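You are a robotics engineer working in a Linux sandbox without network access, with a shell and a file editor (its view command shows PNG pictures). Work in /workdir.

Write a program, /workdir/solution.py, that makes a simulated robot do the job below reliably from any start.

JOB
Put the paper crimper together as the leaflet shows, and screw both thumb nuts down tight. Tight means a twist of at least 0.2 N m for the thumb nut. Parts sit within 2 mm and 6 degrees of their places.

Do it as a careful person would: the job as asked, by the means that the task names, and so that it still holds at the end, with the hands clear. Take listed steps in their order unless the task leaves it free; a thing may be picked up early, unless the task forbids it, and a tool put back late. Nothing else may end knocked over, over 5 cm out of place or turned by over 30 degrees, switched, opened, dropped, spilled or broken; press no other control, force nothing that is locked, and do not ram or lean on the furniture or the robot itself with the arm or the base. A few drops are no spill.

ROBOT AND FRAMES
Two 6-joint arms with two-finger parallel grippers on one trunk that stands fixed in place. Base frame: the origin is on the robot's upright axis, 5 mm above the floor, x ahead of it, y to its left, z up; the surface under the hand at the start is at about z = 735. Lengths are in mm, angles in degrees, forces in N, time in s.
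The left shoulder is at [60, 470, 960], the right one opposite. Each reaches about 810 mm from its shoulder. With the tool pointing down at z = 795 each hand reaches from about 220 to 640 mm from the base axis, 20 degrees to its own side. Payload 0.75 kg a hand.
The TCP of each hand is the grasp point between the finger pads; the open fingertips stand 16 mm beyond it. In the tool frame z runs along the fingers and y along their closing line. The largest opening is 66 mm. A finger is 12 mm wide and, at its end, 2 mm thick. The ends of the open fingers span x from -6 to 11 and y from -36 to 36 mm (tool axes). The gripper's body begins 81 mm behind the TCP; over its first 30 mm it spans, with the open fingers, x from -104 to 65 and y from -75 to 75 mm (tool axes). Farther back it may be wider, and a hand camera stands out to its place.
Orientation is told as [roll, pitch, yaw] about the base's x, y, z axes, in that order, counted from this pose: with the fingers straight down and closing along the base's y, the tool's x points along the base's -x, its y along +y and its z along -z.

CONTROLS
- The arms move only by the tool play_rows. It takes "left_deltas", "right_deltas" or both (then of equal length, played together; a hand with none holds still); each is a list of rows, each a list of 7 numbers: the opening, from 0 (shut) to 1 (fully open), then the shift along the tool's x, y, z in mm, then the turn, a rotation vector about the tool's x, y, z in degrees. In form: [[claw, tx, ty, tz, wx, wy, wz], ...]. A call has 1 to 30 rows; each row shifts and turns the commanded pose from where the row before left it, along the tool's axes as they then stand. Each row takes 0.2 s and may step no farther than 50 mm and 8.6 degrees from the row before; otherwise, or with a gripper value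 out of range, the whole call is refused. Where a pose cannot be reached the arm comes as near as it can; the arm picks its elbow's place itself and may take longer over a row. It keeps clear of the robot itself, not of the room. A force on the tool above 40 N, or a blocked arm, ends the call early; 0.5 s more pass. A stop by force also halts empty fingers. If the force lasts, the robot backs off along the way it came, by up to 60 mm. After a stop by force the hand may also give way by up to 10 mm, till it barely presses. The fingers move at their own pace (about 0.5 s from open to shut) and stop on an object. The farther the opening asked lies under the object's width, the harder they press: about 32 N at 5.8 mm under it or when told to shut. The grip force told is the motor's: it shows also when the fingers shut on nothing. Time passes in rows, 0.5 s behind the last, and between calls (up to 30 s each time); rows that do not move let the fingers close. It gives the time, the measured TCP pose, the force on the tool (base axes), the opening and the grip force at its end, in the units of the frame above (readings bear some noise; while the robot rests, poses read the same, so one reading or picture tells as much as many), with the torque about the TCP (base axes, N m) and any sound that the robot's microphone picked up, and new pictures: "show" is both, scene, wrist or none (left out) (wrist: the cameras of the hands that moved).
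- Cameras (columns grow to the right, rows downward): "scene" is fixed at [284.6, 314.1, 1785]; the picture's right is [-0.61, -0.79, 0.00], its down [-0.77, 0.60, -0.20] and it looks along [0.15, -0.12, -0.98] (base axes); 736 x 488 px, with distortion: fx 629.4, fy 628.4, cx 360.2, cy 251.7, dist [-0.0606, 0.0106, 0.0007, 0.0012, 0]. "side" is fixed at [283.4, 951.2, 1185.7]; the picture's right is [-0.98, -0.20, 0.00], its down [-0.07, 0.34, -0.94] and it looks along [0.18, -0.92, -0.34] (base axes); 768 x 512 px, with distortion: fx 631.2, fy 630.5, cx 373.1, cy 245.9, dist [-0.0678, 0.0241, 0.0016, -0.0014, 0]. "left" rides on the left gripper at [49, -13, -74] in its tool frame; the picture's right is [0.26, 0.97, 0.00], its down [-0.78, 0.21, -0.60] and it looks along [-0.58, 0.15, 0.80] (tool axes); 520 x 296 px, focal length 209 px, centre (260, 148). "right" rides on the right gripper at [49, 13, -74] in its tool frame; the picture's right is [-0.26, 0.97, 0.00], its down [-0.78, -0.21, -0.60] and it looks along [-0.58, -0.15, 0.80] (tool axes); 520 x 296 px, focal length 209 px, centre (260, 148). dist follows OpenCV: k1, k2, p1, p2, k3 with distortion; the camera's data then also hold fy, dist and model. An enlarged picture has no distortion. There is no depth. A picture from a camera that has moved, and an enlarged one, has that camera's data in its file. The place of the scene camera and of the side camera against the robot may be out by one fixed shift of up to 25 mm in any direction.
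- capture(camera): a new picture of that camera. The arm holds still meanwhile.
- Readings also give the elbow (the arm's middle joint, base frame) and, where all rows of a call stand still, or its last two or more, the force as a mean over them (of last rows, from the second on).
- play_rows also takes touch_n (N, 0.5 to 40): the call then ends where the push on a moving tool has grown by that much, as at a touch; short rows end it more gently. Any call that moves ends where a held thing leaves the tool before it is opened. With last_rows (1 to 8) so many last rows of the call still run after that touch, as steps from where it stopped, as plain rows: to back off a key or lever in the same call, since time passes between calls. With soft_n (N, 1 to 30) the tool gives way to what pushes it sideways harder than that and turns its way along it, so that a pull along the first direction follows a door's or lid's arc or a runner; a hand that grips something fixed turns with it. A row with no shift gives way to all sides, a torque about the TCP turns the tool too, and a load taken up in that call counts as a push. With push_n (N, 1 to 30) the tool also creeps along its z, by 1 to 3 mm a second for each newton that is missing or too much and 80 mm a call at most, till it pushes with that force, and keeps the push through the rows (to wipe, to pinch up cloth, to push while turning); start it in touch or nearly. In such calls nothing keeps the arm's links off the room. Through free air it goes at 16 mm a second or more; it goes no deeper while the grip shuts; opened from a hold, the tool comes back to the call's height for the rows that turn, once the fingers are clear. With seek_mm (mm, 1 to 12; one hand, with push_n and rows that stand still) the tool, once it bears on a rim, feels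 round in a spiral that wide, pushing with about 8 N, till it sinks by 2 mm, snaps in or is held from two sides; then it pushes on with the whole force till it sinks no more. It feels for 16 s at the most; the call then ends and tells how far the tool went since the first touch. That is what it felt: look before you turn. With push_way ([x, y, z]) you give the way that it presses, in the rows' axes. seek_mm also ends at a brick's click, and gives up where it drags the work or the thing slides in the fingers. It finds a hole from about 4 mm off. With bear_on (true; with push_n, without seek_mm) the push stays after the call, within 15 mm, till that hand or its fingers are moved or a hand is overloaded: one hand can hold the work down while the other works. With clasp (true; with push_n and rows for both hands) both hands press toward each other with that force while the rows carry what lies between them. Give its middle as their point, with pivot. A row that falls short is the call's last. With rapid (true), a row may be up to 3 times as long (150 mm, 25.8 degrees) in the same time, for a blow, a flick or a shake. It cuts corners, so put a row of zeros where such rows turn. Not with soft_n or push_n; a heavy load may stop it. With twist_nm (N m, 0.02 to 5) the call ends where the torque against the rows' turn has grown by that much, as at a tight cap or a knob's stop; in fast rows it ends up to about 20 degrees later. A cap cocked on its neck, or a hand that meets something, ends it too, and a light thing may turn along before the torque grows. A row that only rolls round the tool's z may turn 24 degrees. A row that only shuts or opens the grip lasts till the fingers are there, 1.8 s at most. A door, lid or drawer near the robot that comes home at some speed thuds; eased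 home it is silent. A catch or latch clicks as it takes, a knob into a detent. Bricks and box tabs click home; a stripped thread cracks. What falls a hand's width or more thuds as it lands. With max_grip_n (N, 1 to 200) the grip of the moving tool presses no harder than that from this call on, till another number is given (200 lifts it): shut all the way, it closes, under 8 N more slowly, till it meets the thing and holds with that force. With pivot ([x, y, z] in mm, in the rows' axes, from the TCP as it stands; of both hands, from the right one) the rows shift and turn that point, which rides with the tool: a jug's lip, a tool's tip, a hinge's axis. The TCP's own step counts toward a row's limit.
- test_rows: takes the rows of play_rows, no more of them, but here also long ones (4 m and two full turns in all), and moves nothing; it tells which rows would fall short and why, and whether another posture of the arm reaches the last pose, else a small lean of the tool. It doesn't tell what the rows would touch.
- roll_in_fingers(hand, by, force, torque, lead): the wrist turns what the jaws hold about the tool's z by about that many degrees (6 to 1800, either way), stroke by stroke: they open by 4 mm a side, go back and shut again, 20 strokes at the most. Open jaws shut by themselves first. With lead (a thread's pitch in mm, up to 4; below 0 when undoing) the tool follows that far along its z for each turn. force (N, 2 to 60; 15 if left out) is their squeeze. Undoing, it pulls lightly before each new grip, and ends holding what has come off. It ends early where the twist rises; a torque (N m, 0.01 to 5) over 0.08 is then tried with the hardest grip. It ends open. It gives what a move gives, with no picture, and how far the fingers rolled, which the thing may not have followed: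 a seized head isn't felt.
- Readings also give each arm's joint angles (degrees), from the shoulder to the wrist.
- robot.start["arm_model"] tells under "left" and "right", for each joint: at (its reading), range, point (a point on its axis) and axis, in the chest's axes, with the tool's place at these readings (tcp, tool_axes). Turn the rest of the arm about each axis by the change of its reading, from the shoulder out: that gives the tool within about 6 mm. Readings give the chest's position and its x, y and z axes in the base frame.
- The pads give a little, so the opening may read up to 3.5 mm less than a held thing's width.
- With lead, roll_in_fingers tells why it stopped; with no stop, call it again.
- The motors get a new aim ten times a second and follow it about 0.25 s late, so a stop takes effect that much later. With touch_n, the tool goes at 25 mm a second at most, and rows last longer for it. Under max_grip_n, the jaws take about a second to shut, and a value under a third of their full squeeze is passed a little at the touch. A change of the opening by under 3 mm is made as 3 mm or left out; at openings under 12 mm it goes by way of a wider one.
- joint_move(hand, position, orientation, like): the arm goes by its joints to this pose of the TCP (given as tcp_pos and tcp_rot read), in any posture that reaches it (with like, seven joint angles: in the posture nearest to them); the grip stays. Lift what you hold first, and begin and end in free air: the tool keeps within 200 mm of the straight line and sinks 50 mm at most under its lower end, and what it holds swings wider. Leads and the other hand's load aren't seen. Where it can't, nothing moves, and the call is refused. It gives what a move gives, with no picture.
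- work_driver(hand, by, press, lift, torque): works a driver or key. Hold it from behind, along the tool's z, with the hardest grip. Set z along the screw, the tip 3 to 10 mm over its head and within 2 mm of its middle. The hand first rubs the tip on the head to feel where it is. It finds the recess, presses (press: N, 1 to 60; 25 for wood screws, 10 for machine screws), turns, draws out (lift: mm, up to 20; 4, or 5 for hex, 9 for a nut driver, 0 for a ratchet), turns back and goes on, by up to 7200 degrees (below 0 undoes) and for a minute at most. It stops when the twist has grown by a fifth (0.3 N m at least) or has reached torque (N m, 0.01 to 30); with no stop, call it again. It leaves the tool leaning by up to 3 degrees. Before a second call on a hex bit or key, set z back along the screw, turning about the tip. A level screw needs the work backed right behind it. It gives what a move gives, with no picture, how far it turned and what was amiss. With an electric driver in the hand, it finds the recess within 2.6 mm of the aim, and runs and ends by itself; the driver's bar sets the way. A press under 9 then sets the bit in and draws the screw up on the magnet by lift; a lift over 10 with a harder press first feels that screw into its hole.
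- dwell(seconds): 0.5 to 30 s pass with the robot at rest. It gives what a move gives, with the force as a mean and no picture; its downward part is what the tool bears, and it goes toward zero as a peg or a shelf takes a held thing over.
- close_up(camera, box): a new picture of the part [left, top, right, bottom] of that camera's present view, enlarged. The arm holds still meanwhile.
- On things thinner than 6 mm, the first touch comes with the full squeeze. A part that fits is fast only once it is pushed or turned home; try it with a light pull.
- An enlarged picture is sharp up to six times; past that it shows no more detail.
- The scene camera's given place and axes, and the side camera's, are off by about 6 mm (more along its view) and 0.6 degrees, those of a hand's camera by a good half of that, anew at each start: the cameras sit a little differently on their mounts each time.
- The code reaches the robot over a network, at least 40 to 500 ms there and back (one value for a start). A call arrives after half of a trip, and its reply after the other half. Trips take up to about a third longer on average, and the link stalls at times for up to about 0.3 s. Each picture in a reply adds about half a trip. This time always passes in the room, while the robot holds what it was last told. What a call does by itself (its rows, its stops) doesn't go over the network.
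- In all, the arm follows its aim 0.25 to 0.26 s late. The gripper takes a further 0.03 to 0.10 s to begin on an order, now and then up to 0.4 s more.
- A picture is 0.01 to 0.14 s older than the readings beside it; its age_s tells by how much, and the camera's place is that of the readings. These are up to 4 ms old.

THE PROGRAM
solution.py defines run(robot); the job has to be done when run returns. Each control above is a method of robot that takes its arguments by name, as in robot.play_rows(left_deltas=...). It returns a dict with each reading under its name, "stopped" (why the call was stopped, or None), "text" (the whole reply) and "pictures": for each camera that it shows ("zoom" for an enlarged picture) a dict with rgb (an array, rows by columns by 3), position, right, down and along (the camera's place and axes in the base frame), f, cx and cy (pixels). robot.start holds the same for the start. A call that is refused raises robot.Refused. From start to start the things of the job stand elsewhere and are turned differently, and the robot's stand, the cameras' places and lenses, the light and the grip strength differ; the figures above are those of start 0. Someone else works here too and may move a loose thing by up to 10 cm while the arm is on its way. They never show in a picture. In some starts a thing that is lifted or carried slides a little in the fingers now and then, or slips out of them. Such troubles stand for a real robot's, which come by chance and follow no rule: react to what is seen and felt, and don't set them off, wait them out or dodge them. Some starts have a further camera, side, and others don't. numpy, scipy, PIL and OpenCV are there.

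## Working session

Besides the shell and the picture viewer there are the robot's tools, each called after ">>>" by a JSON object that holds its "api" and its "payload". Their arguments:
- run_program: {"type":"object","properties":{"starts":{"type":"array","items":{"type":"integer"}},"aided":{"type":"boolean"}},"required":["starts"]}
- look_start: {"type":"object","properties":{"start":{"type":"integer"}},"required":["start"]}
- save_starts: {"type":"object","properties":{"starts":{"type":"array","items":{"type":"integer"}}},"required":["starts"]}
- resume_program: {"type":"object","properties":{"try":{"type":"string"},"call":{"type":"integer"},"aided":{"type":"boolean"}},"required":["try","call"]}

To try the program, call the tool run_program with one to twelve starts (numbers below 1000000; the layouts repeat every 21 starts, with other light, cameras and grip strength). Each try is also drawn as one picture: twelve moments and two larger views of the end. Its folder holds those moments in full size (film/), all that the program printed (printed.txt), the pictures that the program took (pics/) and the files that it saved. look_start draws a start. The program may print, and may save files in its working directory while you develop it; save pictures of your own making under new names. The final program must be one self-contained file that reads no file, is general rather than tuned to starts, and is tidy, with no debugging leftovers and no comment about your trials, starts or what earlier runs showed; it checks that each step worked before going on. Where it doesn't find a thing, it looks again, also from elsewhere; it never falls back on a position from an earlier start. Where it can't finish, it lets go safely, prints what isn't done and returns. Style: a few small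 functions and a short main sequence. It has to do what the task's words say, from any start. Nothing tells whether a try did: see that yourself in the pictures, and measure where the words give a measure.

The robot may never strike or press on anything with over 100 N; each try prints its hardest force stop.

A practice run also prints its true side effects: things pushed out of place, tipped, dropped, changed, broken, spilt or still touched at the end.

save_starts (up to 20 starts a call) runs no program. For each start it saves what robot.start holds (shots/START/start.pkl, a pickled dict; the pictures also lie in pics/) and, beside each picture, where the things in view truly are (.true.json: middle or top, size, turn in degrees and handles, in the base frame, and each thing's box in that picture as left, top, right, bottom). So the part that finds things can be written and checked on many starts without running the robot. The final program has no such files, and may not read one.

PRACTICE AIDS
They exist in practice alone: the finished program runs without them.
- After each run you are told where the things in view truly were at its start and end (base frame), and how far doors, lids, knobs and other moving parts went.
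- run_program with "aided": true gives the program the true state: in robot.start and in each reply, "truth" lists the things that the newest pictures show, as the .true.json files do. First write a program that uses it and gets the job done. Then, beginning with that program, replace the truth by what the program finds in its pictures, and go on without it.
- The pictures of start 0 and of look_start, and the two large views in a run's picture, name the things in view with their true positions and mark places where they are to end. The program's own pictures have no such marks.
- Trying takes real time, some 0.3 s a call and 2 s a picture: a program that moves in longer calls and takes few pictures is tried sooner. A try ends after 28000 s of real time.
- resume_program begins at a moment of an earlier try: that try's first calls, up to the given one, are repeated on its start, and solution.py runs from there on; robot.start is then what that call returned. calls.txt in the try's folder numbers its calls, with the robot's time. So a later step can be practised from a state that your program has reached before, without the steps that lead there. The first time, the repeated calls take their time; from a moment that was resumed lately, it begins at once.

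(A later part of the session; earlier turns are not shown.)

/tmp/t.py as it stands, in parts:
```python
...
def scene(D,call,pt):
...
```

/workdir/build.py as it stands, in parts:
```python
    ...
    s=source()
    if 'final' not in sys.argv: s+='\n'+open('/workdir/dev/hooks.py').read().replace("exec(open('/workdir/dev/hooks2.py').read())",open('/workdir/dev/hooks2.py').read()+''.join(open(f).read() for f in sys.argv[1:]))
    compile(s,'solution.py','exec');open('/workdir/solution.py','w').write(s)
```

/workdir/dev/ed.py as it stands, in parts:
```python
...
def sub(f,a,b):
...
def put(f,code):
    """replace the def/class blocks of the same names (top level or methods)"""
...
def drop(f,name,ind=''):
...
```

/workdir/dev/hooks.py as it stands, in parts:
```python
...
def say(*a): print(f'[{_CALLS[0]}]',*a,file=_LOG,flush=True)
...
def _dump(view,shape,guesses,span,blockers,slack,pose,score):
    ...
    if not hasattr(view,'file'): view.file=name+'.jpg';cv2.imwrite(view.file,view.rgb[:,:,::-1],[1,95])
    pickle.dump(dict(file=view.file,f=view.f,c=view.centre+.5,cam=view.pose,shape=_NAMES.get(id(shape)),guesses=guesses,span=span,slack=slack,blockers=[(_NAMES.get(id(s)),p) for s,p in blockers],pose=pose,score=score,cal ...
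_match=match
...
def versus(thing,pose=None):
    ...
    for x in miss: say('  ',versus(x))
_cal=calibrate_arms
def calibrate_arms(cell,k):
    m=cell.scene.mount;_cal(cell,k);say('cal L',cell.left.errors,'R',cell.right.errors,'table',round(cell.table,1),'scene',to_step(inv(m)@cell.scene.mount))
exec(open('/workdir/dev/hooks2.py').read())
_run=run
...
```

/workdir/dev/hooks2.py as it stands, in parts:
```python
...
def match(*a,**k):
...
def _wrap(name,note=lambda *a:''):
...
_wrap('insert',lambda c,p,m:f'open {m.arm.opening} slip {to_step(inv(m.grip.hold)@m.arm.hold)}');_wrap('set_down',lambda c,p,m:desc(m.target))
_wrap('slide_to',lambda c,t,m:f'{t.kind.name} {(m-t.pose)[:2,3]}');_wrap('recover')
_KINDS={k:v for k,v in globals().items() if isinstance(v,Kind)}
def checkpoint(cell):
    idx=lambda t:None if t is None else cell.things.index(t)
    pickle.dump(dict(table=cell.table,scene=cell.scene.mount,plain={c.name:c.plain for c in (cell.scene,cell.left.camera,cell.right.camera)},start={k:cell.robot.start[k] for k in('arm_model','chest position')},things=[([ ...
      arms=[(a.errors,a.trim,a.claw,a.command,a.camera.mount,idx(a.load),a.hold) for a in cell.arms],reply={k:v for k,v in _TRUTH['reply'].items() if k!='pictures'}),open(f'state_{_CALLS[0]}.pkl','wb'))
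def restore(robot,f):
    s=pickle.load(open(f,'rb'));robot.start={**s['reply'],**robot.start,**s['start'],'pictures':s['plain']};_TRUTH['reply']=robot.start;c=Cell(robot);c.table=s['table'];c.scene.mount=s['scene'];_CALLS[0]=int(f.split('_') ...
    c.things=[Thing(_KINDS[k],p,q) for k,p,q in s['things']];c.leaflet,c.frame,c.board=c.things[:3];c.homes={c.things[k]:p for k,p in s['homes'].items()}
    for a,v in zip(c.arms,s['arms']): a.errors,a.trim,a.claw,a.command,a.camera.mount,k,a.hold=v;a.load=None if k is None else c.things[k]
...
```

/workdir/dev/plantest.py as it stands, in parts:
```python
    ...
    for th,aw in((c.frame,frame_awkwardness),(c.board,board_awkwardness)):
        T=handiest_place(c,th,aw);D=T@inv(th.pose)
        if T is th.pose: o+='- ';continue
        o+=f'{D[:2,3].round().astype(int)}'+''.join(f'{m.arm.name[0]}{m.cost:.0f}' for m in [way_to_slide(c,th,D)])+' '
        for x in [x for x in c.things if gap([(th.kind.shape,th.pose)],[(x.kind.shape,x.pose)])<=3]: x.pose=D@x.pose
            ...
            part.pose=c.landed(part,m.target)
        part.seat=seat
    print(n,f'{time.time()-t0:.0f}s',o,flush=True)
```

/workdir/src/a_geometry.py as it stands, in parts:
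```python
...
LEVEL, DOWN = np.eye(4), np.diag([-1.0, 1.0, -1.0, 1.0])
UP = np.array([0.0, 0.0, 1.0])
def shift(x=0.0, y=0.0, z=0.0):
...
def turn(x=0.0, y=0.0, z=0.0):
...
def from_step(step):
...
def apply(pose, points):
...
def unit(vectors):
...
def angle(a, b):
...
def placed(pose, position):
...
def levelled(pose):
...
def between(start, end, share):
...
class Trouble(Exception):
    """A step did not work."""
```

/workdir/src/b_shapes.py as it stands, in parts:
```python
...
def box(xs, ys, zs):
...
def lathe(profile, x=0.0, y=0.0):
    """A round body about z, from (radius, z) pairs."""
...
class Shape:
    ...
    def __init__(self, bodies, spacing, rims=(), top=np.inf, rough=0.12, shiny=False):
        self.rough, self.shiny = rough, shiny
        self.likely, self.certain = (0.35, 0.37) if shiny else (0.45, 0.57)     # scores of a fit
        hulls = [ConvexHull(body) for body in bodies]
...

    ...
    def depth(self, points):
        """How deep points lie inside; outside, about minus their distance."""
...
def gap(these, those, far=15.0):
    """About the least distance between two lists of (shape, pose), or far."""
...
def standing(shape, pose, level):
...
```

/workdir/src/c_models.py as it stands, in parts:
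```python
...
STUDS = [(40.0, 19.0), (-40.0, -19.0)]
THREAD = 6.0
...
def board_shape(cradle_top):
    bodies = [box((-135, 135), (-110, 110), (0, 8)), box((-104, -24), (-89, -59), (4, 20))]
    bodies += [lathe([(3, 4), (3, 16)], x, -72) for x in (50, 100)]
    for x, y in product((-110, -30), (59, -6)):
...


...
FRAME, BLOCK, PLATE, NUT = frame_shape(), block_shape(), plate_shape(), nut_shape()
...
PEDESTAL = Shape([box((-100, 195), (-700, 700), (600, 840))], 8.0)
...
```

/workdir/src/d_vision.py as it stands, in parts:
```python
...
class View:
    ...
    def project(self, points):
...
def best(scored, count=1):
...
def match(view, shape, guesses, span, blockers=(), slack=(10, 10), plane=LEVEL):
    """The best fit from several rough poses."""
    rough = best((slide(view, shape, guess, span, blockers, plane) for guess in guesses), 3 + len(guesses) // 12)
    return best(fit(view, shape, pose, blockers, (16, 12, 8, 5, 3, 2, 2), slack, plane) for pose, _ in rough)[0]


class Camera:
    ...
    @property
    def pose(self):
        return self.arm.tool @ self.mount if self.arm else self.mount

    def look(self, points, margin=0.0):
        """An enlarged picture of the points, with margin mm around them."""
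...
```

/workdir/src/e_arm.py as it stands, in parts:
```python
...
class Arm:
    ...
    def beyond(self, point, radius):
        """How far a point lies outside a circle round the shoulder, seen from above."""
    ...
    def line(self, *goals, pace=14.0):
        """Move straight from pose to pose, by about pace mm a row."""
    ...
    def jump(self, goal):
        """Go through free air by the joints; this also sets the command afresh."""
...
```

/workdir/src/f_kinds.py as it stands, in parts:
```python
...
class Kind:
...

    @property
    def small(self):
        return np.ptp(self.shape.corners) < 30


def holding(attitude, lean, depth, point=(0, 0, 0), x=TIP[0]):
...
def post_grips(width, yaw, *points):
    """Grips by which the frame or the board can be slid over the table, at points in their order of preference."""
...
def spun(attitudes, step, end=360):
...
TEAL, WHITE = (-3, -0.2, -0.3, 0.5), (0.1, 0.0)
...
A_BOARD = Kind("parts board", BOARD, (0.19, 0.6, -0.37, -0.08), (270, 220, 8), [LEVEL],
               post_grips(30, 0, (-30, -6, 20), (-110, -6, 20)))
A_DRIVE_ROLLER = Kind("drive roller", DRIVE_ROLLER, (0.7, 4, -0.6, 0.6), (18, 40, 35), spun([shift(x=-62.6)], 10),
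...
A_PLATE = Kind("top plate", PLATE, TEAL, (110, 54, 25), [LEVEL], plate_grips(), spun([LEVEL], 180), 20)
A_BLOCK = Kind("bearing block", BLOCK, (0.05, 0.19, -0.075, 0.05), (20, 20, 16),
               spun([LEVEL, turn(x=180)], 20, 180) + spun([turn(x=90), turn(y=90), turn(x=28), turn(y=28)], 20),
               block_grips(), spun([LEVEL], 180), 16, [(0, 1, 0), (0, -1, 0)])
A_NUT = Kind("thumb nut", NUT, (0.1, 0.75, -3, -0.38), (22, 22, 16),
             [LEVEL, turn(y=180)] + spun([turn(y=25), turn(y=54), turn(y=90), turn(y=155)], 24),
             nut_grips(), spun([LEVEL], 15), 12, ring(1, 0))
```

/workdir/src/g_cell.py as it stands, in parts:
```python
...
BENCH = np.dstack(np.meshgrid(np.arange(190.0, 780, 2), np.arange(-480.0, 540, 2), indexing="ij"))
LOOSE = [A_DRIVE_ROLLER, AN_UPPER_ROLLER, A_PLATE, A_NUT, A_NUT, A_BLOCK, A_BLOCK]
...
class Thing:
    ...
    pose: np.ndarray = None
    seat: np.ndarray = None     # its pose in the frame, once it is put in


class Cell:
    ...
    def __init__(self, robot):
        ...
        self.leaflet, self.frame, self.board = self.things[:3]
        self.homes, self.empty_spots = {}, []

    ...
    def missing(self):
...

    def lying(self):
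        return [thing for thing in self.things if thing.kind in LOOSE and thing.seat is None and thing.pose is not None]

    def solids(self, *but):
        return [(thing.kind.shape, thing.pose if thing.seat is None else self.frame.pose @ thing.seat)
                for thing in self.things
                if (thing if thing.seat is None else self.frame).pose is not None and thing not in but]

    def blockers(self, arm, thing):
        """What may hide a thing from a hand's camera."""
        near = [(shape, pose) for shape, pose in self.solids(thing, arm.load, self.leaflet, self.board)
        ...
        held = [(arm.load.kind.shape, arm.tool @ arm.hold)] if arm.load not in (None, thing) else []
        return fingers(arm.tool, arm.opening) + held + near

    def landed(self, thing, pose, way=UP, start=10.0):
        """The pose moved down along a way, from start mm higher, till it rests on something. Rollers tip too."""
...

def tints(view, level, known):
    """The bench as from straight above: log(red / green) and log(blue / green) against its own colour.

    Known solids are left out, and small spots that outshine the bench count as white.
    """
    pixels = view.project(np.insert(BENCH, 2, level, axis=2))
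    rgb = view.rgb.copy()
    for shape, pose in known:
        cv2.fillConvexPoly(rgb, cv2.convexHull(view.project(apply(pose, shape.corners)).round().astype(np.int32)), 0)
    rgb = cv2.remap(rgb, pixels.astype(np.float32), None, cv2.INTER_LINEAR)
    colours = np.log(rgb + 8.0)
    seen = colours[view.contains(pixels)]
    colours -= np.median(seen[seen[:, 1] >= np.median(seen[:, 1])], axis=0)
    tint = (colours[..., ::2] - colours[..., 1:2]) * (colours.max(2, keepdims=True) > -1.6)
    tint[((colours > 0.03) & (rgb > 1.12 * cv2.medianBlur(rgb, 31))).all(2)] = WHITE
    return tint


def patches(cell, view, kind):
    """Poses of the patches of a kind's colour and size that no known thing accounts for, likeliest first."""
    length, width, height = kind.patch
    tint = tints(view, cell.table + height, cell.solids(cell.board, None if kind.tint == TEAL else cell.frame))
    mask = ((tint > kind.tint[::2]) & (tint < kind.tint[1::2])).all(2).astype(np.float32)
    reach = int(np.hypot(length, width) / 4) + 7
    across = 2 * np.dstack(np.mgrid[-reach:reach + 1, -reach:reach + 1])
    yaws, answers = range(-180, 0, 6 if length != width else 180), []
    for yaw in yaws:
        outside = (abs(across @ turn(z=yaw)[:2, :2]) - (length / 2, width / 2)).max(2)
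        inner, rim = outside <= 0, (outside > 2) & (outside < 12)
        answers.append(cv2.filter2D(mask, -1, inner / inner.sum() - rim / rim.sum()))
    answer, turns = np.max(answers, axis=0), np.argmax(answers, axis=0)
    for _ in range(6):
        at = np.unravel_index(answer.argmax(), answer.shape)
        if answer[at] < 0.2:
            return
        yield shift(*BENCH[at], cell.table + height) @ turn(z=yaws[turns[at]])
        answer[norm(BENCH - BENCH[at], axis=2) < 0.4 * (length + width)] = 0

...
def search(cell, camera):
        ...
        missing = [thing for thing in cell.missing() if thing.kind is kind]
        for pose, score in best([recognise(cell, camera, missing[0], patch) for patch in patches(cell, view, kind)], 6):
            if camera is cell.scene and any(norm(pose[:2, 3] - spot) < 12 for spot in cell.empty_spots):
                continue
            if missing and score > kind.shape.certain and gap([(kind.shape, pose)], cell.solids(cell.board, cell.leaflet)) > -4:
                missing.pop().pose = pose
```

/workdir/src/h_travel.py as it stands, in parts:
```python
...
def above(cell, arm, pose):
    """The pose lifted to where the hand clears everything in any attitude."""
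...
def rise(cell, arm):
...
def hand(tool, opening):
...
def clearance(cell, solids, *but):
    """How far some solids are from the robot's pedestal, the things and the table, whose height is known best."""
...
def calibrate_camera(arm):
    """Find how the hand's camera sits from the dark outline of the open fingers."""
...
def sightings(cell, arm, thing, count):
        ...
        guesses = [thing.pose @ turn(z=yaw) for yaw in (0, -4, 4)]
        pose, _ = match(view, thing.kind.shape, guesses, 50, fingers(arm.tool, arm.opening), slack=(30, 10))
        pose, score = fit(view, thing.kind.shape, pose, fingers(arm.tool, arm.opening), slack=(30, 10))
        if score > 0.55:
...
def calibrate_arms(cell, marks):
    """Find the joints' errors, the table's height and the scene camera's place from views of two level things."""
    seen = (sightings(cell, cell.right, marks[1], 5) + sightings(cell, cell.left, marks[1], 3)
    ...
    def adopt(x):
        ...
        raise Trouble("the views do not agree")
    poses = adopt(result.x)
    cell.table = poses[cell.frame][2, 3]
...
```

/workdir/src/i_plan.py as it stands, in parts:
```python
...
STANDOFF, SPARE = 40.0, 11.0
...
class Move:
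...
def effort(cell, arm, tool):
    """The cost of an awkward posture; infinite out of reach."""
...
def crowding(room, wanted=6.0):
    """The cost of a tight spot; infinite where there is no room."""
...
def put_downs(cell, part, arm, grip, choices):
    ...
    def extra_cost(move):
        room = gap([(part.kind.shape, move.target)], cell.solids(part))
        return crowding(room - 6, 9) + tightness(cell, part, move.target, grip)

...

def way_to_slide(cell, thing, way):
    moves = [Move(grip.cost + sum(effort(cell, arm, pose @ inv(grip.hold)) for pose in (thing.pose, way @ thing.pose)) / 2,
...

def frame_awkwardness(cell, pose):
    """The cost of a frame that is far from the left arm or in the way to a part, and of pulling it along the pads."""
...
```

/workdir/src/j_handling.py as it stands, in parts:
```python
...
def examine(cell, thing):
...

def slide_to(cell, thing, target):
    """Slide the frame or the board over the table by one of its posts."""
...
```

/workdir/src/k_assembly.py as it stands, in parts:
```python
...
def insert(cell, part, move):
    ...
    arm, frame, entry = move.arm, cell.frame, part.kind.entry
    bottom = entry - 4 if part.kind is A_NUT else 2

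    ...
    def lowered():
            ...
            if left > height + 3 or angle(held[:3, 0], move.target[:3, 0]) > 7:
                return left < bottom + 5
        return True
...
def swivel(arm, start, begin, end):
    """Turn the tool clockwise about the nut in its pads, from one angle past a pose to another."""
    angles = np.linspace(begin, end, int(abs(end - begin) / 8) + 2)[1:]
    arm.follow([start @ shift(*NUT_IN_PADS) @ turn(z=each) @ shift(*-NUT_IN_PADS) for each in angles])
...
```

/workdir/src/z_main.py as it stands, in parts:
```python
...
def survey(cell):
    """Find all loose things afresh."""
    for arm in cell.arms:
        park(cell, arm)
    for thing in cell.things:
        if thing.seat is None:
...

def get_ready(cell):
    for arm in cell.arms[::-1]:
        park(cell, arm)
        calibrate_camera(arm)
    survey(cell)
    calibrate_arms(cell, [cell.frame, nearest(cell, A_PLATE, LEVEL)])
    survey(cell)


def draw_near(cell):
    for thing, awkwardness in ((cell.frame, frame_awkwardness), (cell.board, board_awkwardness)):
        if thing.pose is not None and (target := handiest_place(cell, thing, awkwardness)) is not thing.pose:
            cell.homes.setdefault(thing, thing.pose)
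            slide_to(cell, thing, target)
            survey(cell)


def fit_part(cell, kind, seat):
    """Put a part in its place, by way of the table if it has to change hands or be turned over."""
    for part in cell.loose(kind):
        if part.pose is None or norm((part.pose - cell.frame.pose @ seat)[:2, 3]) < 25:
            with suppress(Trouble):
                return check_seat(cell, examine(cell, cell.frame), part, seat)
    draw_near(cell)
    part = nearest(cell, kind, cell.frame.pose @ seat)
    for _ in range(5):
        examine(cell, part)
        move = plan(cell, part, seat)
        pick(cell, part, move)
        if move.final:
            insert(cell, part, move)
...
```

View /workdir/v/a.png

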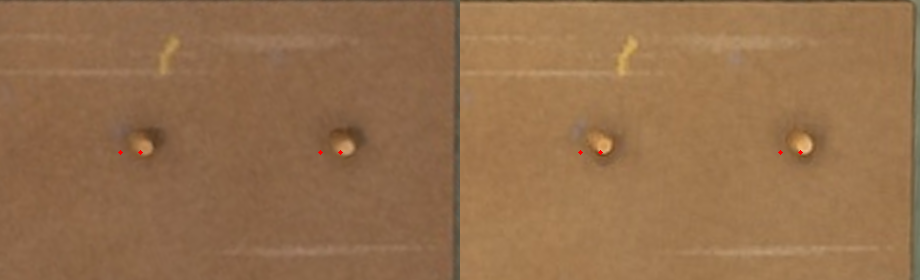

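```bash
cd /workdir && cp -r src /tmp/src_026 && cat > /tmp/e.py <<'E'
import sys;sys.path.insert(0,'/workdir/dev')
from ed import *
sub('src/c_models.py','''(0, 8)), box((-104, -24), (-89, -59), (4, 20))]
    bodies += [lathe([(3, 4), (3, 16)], x, -72) for x in (50, 100)]''','''(0, 8))]
    bodies += [box((x - 3, x + 3), (-90, -54), (4, 20)) for x in (-90, -40)]
    bodies += [lathe([(3, 4), (3, 16)], x, -72) for x in (55, 105)]''')
sub('src/d_vision.py','3 + len(guesses) // 12','3 + len(guesses) // 6')
sub('src/f_kinds.py','post_grips(30, 0, (-30, -6, 20), (-110, -6, 20)))','post_grips(30, 0, (-30, -6, 20), (-110, -6, 20)) + post_grips(36, 0, (-40, -72, 13)))')
sub('src/f_kinds.py','spun([LEVEL, turn(x=180)], 20, 180) + spun([turn(x=90), turn(y=90), turn(x=28), turn(y=28)], 20)','spun([LEVEL, turn(x=180)], 15, 180) + spun([turn(x=90), turn(y=90), turn(x=28), turn(y=28)], 15)')
sub('src/b_shapes.py','(0.35, 0.37) if shiny','(0.34, 0.34) if shiny')
sub('src/g_cell.py','''once it is put in
''','''once it is put in
    slid_from: tuple = ()
''')
sub('src/g_cell.py','self.homes, self.empty_spots = {}, []','self.empty_spots = []')
put('src/g_cell.py','''
    def lying(self):
        return [thing for thing in self.things if thing.kind in LOOSE and thing.seat is None and thing.pose is not None]

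    def carried_by(self, base):
        """The parts that go along with the frame or the board."""
        fitted = [part for part in self.things if part.seat is not None and base is self.frame]
        return fitted + [part for part in self.lying()
                         if base.kind.shape.depth(np.r_[(inv(base.pose) @ part.pose)[:2, 3], 4]) > 0]
''')
put('src/g_cell.py','''
def tints(view, level, known):
    """The bench as from straight above: log(red / green) and log(blue / green) against its own colour.

    Known solids and what is seen at a slant are left out. Small spots that outshine the bench count as white.
    """
    points, free = np.insert(BENCH, 2, level, axis=2), np.ones(view.rgb.shape[:2], np.uint8)
    for shape, pose in known:
        cv2.fillConvexPoly(free, cv2.convexHull(view.project(apply(pose, shape.corners)).round().astype(np.int32)), 0)
    rgb, free = (cv2.remap(image, view.project(points).astype(np.float32), None, cv2.INTER_LINEAR)
                 for image in (view.rgb, cv2.erode(free, None)))
    free = (free > 0) & (unit(view.pose[:3, 3] - points)[..., 2] > 0.7)
    bench = np.median(rgb[free & (rgb[..., 1] >= np.median(rgb[free, 1]))], axis=0)
    rgb[~free] = bench
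    colours = np.log((rgb + 8.0) / (bench + 8.0))
    tint = (colours[..., ::2] - colours[..., 1:2]) * (colours.max(2, keepdims=True) > -1.6)
    tint[((colours > 0.03) & (rgb > 1.12 * cv2.medianBlur(rgb, 31))).all(2)] = WHITE
    return tint


def recognise(cell, camera, thing, patch):
    """Look closely at a patch. Gives the pose that the thing has if it is there, and its score.

    The scene camera is trusted less at a spot each time that a hand's camera has found nothing there.
    """
    kind, way = thing.kind, camera.pose[:3, 3] - patch[:3, 3]
    guesses = [standing(kind.shape, patch @ rest, cell.table) for rest in kind.rests]
    if thing not in (cell.frame, cell.board):
        first = cell.landed(thing, patch @ kind.rests[0], way, 130)
        guesses = [placed(rest, first[:3, 3]) if kind.small else cell.landed(thing, patch @ rest, way, 30)
                   for rest in kind.rests]
    view = camera.look([apply(guess, box(*zip(*kind.shape.bounds))) for guess in guesses], 15)
    pose, score = match(view, kind.shape, guesses, 5 + kind.patch[0] / 10, camera.fingers, (10 + norm(way) / 40, 8))
    pose = cell.landed(thing, levelled(pose) if angle(pose[:3, 2], UP) < 7 else pose, way, 40)
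    misses = sum(norm(pose[:2, 3] - spot) < 12 for spot in cell.empty_spots if camera is cell.scene)
    return pose, score - 0.07 * misses
''')
sub('src/g_cell.py','def patches(cell, view, kind):','def patches(cell, camera, view, kind):')
sub('src/g_cell.py','''    tint = tints(view, cell.table + height, cell.solids(cell.board, None if kind.tint == TEAL else cell.frame))
''','''    known = camera.fingers + cell.solids(cell.board, None if kind.tint == TEAL else cell.frame)
    tint = tints(view, cell.table + height, known)
''')
sub('src/g_cell.py','''        for pose, score in best([recognise(cell, camera, missing[0], patch) for patch in patches(cell, view, kind)], 6):
            if camera is cell.scene and any(norm(pose[:2, 3] - spot) < 12 for spot in cell.empty_spots):
                continue
            if missing and score > kind.shape.certain and gap([(kind.shape, pose)], cell.solids(cell.board, cell.leaflet)) > -4:
''','''        finds = [recognise(cell, camera, missing[0], patch) for patch in patches(cell, camera, view, kind)]
        for pose, score in best(finds, len(finds)):
            room = gap([(kind.shape, pose)], cell.solids(cell.board, cell.leaflet))
            if missing and score > kind.shape.certain and room > -4:
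''')
put('src/d_vision.py','''
    def pose(self):
        return self.arm.tool @ self.mount if self.arm else self.mount
''')
sub('src/d_vision.py','''    def look(self''','''    @property
    def fingers(self):
        return fingers(self.arm.tool, self.arm.opening) if self.arm else []

    def look(self''')
sub('src/g_cell.py','return fingers(arm.tool, arm.opening) + held + near','return arm.camera.fingers + held + near')
sub('src/h_travel.py','guesses, 50, fingers(arm.tool, arm.opening),','guesses, 50, arm.camera.fingers,')
sub('src/h_travel.py','pose, fingers(arm.tool, arm.opening), slack','pose, arm.camera.fingers, slack')
s=open('/workdir/src/h_travel.py').read();s=s[:s.index('    poses = adopt(result.x)')]+'''    for mark, pose in adopt(result.x).items():
        mark.pose = pose
    cell.table = cell.frame.pose[2, 3]


def calibrate_scene(cell, marks):
    """Find the scene camera's place from its view of things that the hands have measured."""
    eye, corners, seen = cell.scene.mount, box((-55, 55), (-27, 27), [0]), []
    for mark in marks:
        view = cell.scene.look(apply(mark.pose, mark.kind.shape.corners), 55)
        pose, score = match(view, mark.kind.shape, [mark.pose], 55, slack=(35, 2))
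        if score < mark.kind.shape.likely:
            raise Trouble(f"the scene camera does not make out the {mark.kind.name}")
        seen.append(apply(inv(eye) @ pose, corners))

    def misfit(x):
        due = np.array([apply(inv(eye @ from_step(x)) @ mark.pose, corners) for mark in marks])
        return np.r_[1000 * (unit(seen) - unit(due)).ravel(), (seen - due)[..., 2].ravel() / 15,
                     x / np.repeat([15, 0.6], 3)]

    cell.scene.mount = eye @ from_step(least_squares(misfit, np.zeros(6)).x)
'''
s=s.replace('''"""Find the joints' errors, the table's height and the scene camera's place from views of two level things."""''','''"""Find the joints' errors and the table's height from views of two level things, and with them their poses."""''')
open('/workdir/src/h_travel.py','w').write(s)
put('src/h_travel.py','''
def park(cell, *arms):
    for arm in arms:
        place = above(cell, arm, shift(*arm.shoulder + (240, 45 * (arm is cell.left), 0)) @ DOWN)
        if norm((place - arm.tool)[:3, 3]) > 40:
            rise(cell, arm)
            arm.jump(place)
''')
put('src/i_plan.py','''
def tightness(cell, pose, grip, *but):
    """The cost of what is in the hand's way as it takes or leaves a thing."""
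    tool, room = pose @ inv(grip.hold), np.inf
    ready = tool @ shift(z=-STANDOFF)
    for on_way in (tool, between(tool, ready, 0.4), ready, shift(z=25) @ tool, shift(z=60) @ tool):
        if room > 1:
            room = min(room, clearance(cell, hand(on_way, grip.width + SPARE), *but))
    return crowding(room)


def fouling(shape, grip):
    """The cost of a grip in which the thing itself is in the open hand's way."""
    return crowding(gap(hand(LEVEL, grip.width + SPARE + 4), [(shape, grip.hold)]))


def pickups(cell, part, pose, arms, grips, count):
    moves = [Move(grip.cost + effort(cell, arm, pose @ inv(grip.hold)), arm, grip)
             for arm, grip in product(arms, grips)]
    return cheapest(moves, lambda move: max(fouling(part.kind.shape, move.grip),
                                            tightness(cell, pose, move.grip, part)), count)


def frame_awkwardness(cell, pose):
    """The cost of a frame that is far from the left arm or in the way to a part, and of pulling it along the pads."""
    across, along = abs((inv(cell.frame.pose) @ pose)[:2, 3])
    cost = cell.left.beyond(apply(pose, (*STUDS[0], 0)), 535) / 5 + max(along - across / 2, 0) / 8
    for part in set(cell.lying()) - set(cell.carried_by(cell.frame)):
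        place = part.pose[:2, 3]
        cost += (25 - gap([(FRAME, pose)], [(part.kind.shape, part.pose)], 25)) / 2
        if part.kind.small:
            cost += max(140 - norm(place + 70 * unit(cell.left.shoulder[:2] - place) - pose[:2, 3]), 0) / 5
    return cost


def board_awkwardness(cell, pose):
    """The cost of a board whose load is hard to reach. The plate is held best if it need not change hands."""
    cost = 0
    for part in cell.carried_by(cell.board):
        if not part.kind.small:
            arms, reach = ([cell.left], 655) if part.kind is A_PLATE else (cell.arms, 672)
            place = (pose @ inv(cell.board.pose) @ part.pose)[:3, 3]
            cost += min(arm.beyond(place, reach) for arm in arms) ** 2 / 70
    return cost


def handiest_way(cell, thing, awkwardness):
    """The shift by which the frame or the board is best slid; None if it is best left alone."""
    shape, start = thing.kind.shape, thing.pose
    around = [solid for solid in cell.solids() if gap([(shape, start)], [solid]) > 3] + [(PEDESTAL, LEVEL)]

    def hindrance(move):
        if not slides(cell, thing, move.target):
            return np.inf
        path = [(shape, between(LEVEL, move.target, share) @ start) for share in np.linspace(0.2, 1, 6)]
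        room = gap(path, around, 40)
        return max(gap([(shape, start)], around, 40) - room, 0) / 6 + 8 * (room < 2)

    moves = [Move(awkwardness(cell, start))]
    for length, bearing in product(range(30, 250, 15), range(90, 271, 15)):
        way = shift(*length * turn(z=bearing)[:3, 0])
        moves.append(Move(4 + length / 50 + awkwardness(cell, way @ start), target=way))
    return cheapest(moves, lambda move: 0 if move.target is None else hindrance(move))[0].target
''')
drop('src/i_plan.py','handiest_place')
sub('src/i_plan.py','tightness(cell, part, move.target, grip)','tightness(cell, move.target, grip, part)')
s=open('/workdir/src/i_plan.py').read();a=s.index('def way_to_slide');b=s.index('def frame_awk')
open('/workdir/src/i_plan.py','w').write((s[:a]+'''def slides(cell, thing, way):
    """The best move, if there is one, that slides the frame or the board by a shift."""
    ends, load = (thing.pose, way @ thing.pose), cell.carried_by(thing)

    def extra_cost(move):
        return max(fouling(thing.kind.shape, move.grip), tightness(cell, ends[0], move.grip, thing),
                   tightness(cell, ends[1], move.grip, thing, *load))

    moves = [Move(grip.cost + sum(effort(cell, arm, pose @ inv(grip.hold)) for pose in ends) / 2, arm, grip, ends[1])
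             for arm, grip in product(cell.arms, thing.kind.grips)]
    return cheapest(moves, extra_cost)


'''+s[b:]).rstrip('\n')+'\n')
put('src/j_handling.py','''
def slide_to(cell, thing, way):
    """Slide the frame or the board over the table by one of its posts."""
    examine(cell, thing)
    for move in slides(cell, thing, way):
        take_hold(cell, thing, move)
        move.arm.line(move.target @ inv(move.grip.hold), pace=4)
        thing.pose = move.target
        return release(move.arm)
    raise Trouble(f"no hand can slide the {thing.kind.name}")
''')
sub('src/j_handling.py','def slide_to','def drag')
sub('src/k_assembly.py','bottom = entry - 4 if part.kind is A_NUT else 2','bottom = THREAD if part.kind is A_NUT else 2')
sub('src/k_assembly.py','return left < bottom + 5','return left < min(bottom + 5, entry - 2)')
sub('src/k_assembly.py','int(abs(end - begin) / 8)','int(abs(end - begin) / 7)')
put('src/z_main.py','''
def get_ready(cell):
    park(cell, cell.right, cell.left)
    for arm in cell.arms:
        calibrate_camera(arm)
    survey(cell)
    marks = [cell.frame, nearest(cell, A_PLATE, LEVEL)]
    calibrate_arms(cell, marks)
    park(cell, *cell.arms)
    calibrate_scene(cell, marks)
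    survey(cell)


def draw_near(cell):
    """Slide the frame and the board to where the arms can work on them, a few times at the most."""
    for thing, awkwardness in ((cell.frame, frame_awkwardness), (cell.board, board_awkwardness)):
        if thing.pose is not None and len(thing.slid_from) < 4:
            if (way := handiest_way(cell, thing, awkwardness)) is not None:
                thing.slid_from += (thing.pose,)
                drag(cell, thing, way)
                survey(cell)


def tidy_up(cell):
    board = cell.board
    if board.slid_from and board.pose is not None:
        back = (board.slid_from[0] - board.pose)[:2, 3]
        if norm(back) > 35:
            drag(cell, board, shift(*back - 15 * unit(back)))
''')
sub('src/z_main.py','''    for arm in cell.arms:
        park(cell, arm)
''','''    park(cell, *cell.arms)
''')
# dev hooks
sub('dev/hooks2.py',"_wrap('slide_to',lambda c,t,m:f'{t.kind.name} {(m-t.pose)[:2,3]}')","_wrap('drag',lambda c,t,m:f'{t.kind.name} {m[:2,3]}')")
sub('dev/hooks2.py',"homes={idx(t):p for t,p in cell.homes.items()}","homes={idx(t):t.slid_from[0] for t in cell.things if t.slid_from}")
for f in('dev/hooks2.py','dev/lib.py'): sub(f,";c.homes={c.things[k]:p for k,p in s['homes'].items()}","\n    for k,p in s['homes'].items(): c.things[k].slid_from=(p,)")
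sub('dev/hooks.py','''_cal=calibrate_arms
def calibrate_arms(cell,k):''','''_cal=calibrate_scene
def calibrate_scene(cell,k):''')
sub('dev/hooks.py','call=_CALLS[0],by','call=_CALLS[0],truth=_TRUTH.get("now"),by')
sub('dev/plantest.py','''T=handiest_place(c,th,aw);D=T@inv(th.pose)
        if T is th.pose''','''D=handiest_way(c,th,aw)
        if D is None''')
sub('dev/plantest.py','[way_to_slide(c,th,D)])+\' \'','slides(c,th,D))+\' \';th.slid_from=(th.pose,)')
sub('dev/plantest.py','''        part.seat=seat
''','''        part.seat=seat
    if c.board.slid_from:
        back=(c.board.slid_from[0]-c.board.pose)[:2,3];o+='back '+''.join(f'{m.arm.name[0]}{m.cost:.0f}w{m.grip.width}' for m in slides(c,c.board,shift(*back-15*unit(back))))
''')
E
python /tmp/e.py && python build.py && bash dev/pt.sh
```

```text
0 4s [-16  58]l8 - | r L20>0(7) | r L20>0(2) | b R10>10(1) L0>0(0) | b R10>10(2) L0>0(0) | p L5>5(3) | n L0>0(0) | n R0>0(0) L0>0(2) 
1 9s [-82 143]l5 [ 0 75]r1 | r R22>10(4) L4>0(0) | r R18>10(2) L0>0(0) | b R40>50(20) L0>0(0) | b R0>0(1) L10>10(1) | p L30>30(11) | n R0>0(1) L0>0(2) | n R0>0(0) L0>0(2) back r1w36
2 4s - - | r L25>0(11) | r L20>0(2) | b R0>0(7) L0>0(0) | b L15>10(6) | p L0>0(3) | n R0>0(0) L0>0(2) | n L0>0(1) 
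3 5s - - | r L20>0(2) | r L10>0(1) | b L20>20(12) | b R15>15(2) L0>0(0) | p L0>0(2) | n R0>0(0) L0>0(2) | n L30>30(11) L0>0(0) 
4 13s - [-26  15]r7 | r L29>25(9) L4>0(0) | r L20>0(6) | b R15>15(3) L10>10(1) | b R0>0(0) L10>10(1) | p L15>15(4) | n R0>0(0) L0>0(3) | n R0>0(0) L0>0(2) back r5w36
5 6s - - | r L25>20(6) L4>0(0) | r L20>0(4) | b R0>0(0) L10>10(1) | b R0>0(0) L10>10(1) | p L10>10(3) | n R20>20(4) L0>0(0) | n R10>10(2) L0>0(0) 
6 5s - - | r L25>0(11) | r L20>0(2) | b L10>10(1) | b R11>15(5) L10>10(1) | p L0>0(3) | n R20>20(4) L0>0(0) | n R32>50(28) L5>0(0) 
7 7s [ 0 60]l5 - | r L29>25(10) L4>0(0) | r L20>0(5) | b R0>0(0) L10>10(1) | b L0>0(0) | p L15>15(4) | n L25>25(6) L0>0(1) | n R15>15(2) L0>0(0) 
8 16s [-64  64]l5 [-30   0]r4 | r R25>15(8) L4>0(0) | r R22>10(3) L0>0(0) | b L15>15(4) | b R35>35(18) L52>40(19) L40>50(19) L0>0(1) | p L30>30(10) | n R10>10(1) L0>0(1) | n R5>5(1) L0>0(0) back r2w36
9 9s - - | r L25>20(7) L4>0(0) | r L20>0(3) | b R45>45(27) L10>10(1) | b R34>15(6) L10>10(1) | p L10>10(3) | n R10>10(1) L0>0(2) | n L0>0(0) 
10 6s - - | r L25>15(8) L4>5(1) | r L20>5(3) | b R30>30(14) L10>10(1) | b L5>5(0) | p L10>10(4) | n R0>0(0) L0>0(3) | n R0>0(0) L0>0(0) 
11 8s [-16  58]l8 - | r R25>15(7) L4>0(0) | r R22>10(2) L0>0(0) | b R0>0(0) L10>10(1) | b R20>20(8) L10>10(1) | p L20>20(6) | n R0>0(1) L0>0(2) | n R10>10(1) L0>0(0) 
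12 7s [-37  65]l8 - | r L29>25(10) L4>0(0) | r L25>0(6) | b R35>35(13) L0>0(0) | b L31>10(9) | p L15>15(5) | n R0>0(0) L0>0(1) | n R0>0(0) L0>0(0) 
13 14s [-35 130]l8 [-42 -42]r6 | r R29>25(10) L4>0(0) | r R22>10(3) L0>0(0) | b L10>10(1) | b L20>20(5) | p L30>30(11) | n R0>0(1) L0>0(0) | n L20>20(5) L0>0(0) back r4w36
14 13s [-31 116]l5 [-45   0]r3 | r R22>10(4) L4>0(0) | r R16>5(1) L5>0(0) | b L40>40(22) L0>0(0) | b R0>0(0) L10>10(1) | p L25>25(8) | n L0>0(0) | n R15>15(2) L0>0(0) back r1w36
15 17s [ 0 90]l8 [-19  72]l13 | r L29>25(10) L4>0(1) | r L25>0(8) | b L10>10(1) | b L0>0(0) | p L15>15(5) | n R35>35(14) L0>0(1) | n R20>20(4) L0>0(0) back r6w36
16 7s [-52  91]l5 [-29   8]r3 | r R25>15(8) L6>0(1) | r R22>10(3) L5>0(1) | b R15>15(3) L5>5(0) | b R0>0(0) L10>10(1) | p L30>30(11) | n L0>0(1) | n R15>15(2) L0>0(0) back r2w36
17 16s - [-45   0]l13 | r L29>25(11) L4>0(0) | r L20>0(3) | b R25>25(8) L47>40(18) L40>50(19) L5>5(1) | b L5>5(0) | p L10>10(4) | n R0>0(0) L0>0(2) | n R0>0(0) L0>0(0) back l5w36
18 7s [-30  52]l5 - | r L29>25(11) L4>0(0) | r L25>0(9) | b R0>0(0) L10>10(1) | b R5>5(11) L10>10(1) | p L15>15(5) | n R0>0(0) L0>0(1) | n R15>15(3) L0>0(0) 
19 7s - - | r L20>0(7) | r L20>0(2) | b L30>30(15) L11>15(1) | b L0>0(0) | p L0>0(2) | n R20>20(5) L0>0(0) | n L0>0(0) 
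```

```bash
cd /workdir && cat > dev/x_hand.py <<'E'
_gr=get_ready
def get_ready(cell):
    _gr(cell);say('HANDSEARCH')
    for t in cell.things[1:]: t.pose=None
    look_around(cell,*cell.things[1:]);say('HANDFOUND',[t.kind.name for t in cell.missing()])
    for t in cell.things[1:]: say('   HF',versus(t))
    survey(cell)
JOB['find the parts']=(get_ready,)
E
cat build.py; cat dev/rep.py; python build.py dev/x_hand.py
```

```text
import glob,sys
def source():
    return '\n\n\n'.join(open(f).read().strip('\n') for f in sorted(glob.glob('/workdir/src/*.py')))+'\n'
if __name__=='__main__':
    s=source()
    if 'final' not in sys.argv: s+='\n'+open('/workdir/dev/hooks.py').read().replace("exec(open('/workdir/dev/hooks2.py').read())",open('/workdir/dev/hooks2.py').read()+''.join(open(f).read() for f in sys.argv[1:]))
    compile(s,'solution.py','exec');open('/workdir/solution.py','w').write(s)
import re,glob,sys
for D in sorted(glob.glob('/workdir/runs/'+sys.argv[1]),key=lambda d:int(d.split('start')[1])):
    o='';last='';n=0
    for l in open(D+'/log.txt'):
        m=re.match(r'\[(\d+)\] (PICK|INSERT|SET_DOWN|SLIDE_TO \w+|STROKE|STEP \w+|RECOVER)',l)
        if m: last=m.group(2)
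        if ' STROKE ' in l: n+=1
        if ' PICK ' in l: what=l.split(':')[0].split()[-1]
        if 'Trouble:' in l or 'CRASH' in l or 'Not done' in l:
            t=re.sub(r'PRINT |Trouble: |the |stopped in row \d+ \(\w+ hand\): |; .*|\n| where it was expected','',l)[:70];o+=f' | {last}{t}'
    print(D.split('start')[1],f'strokes {n}',o)
```

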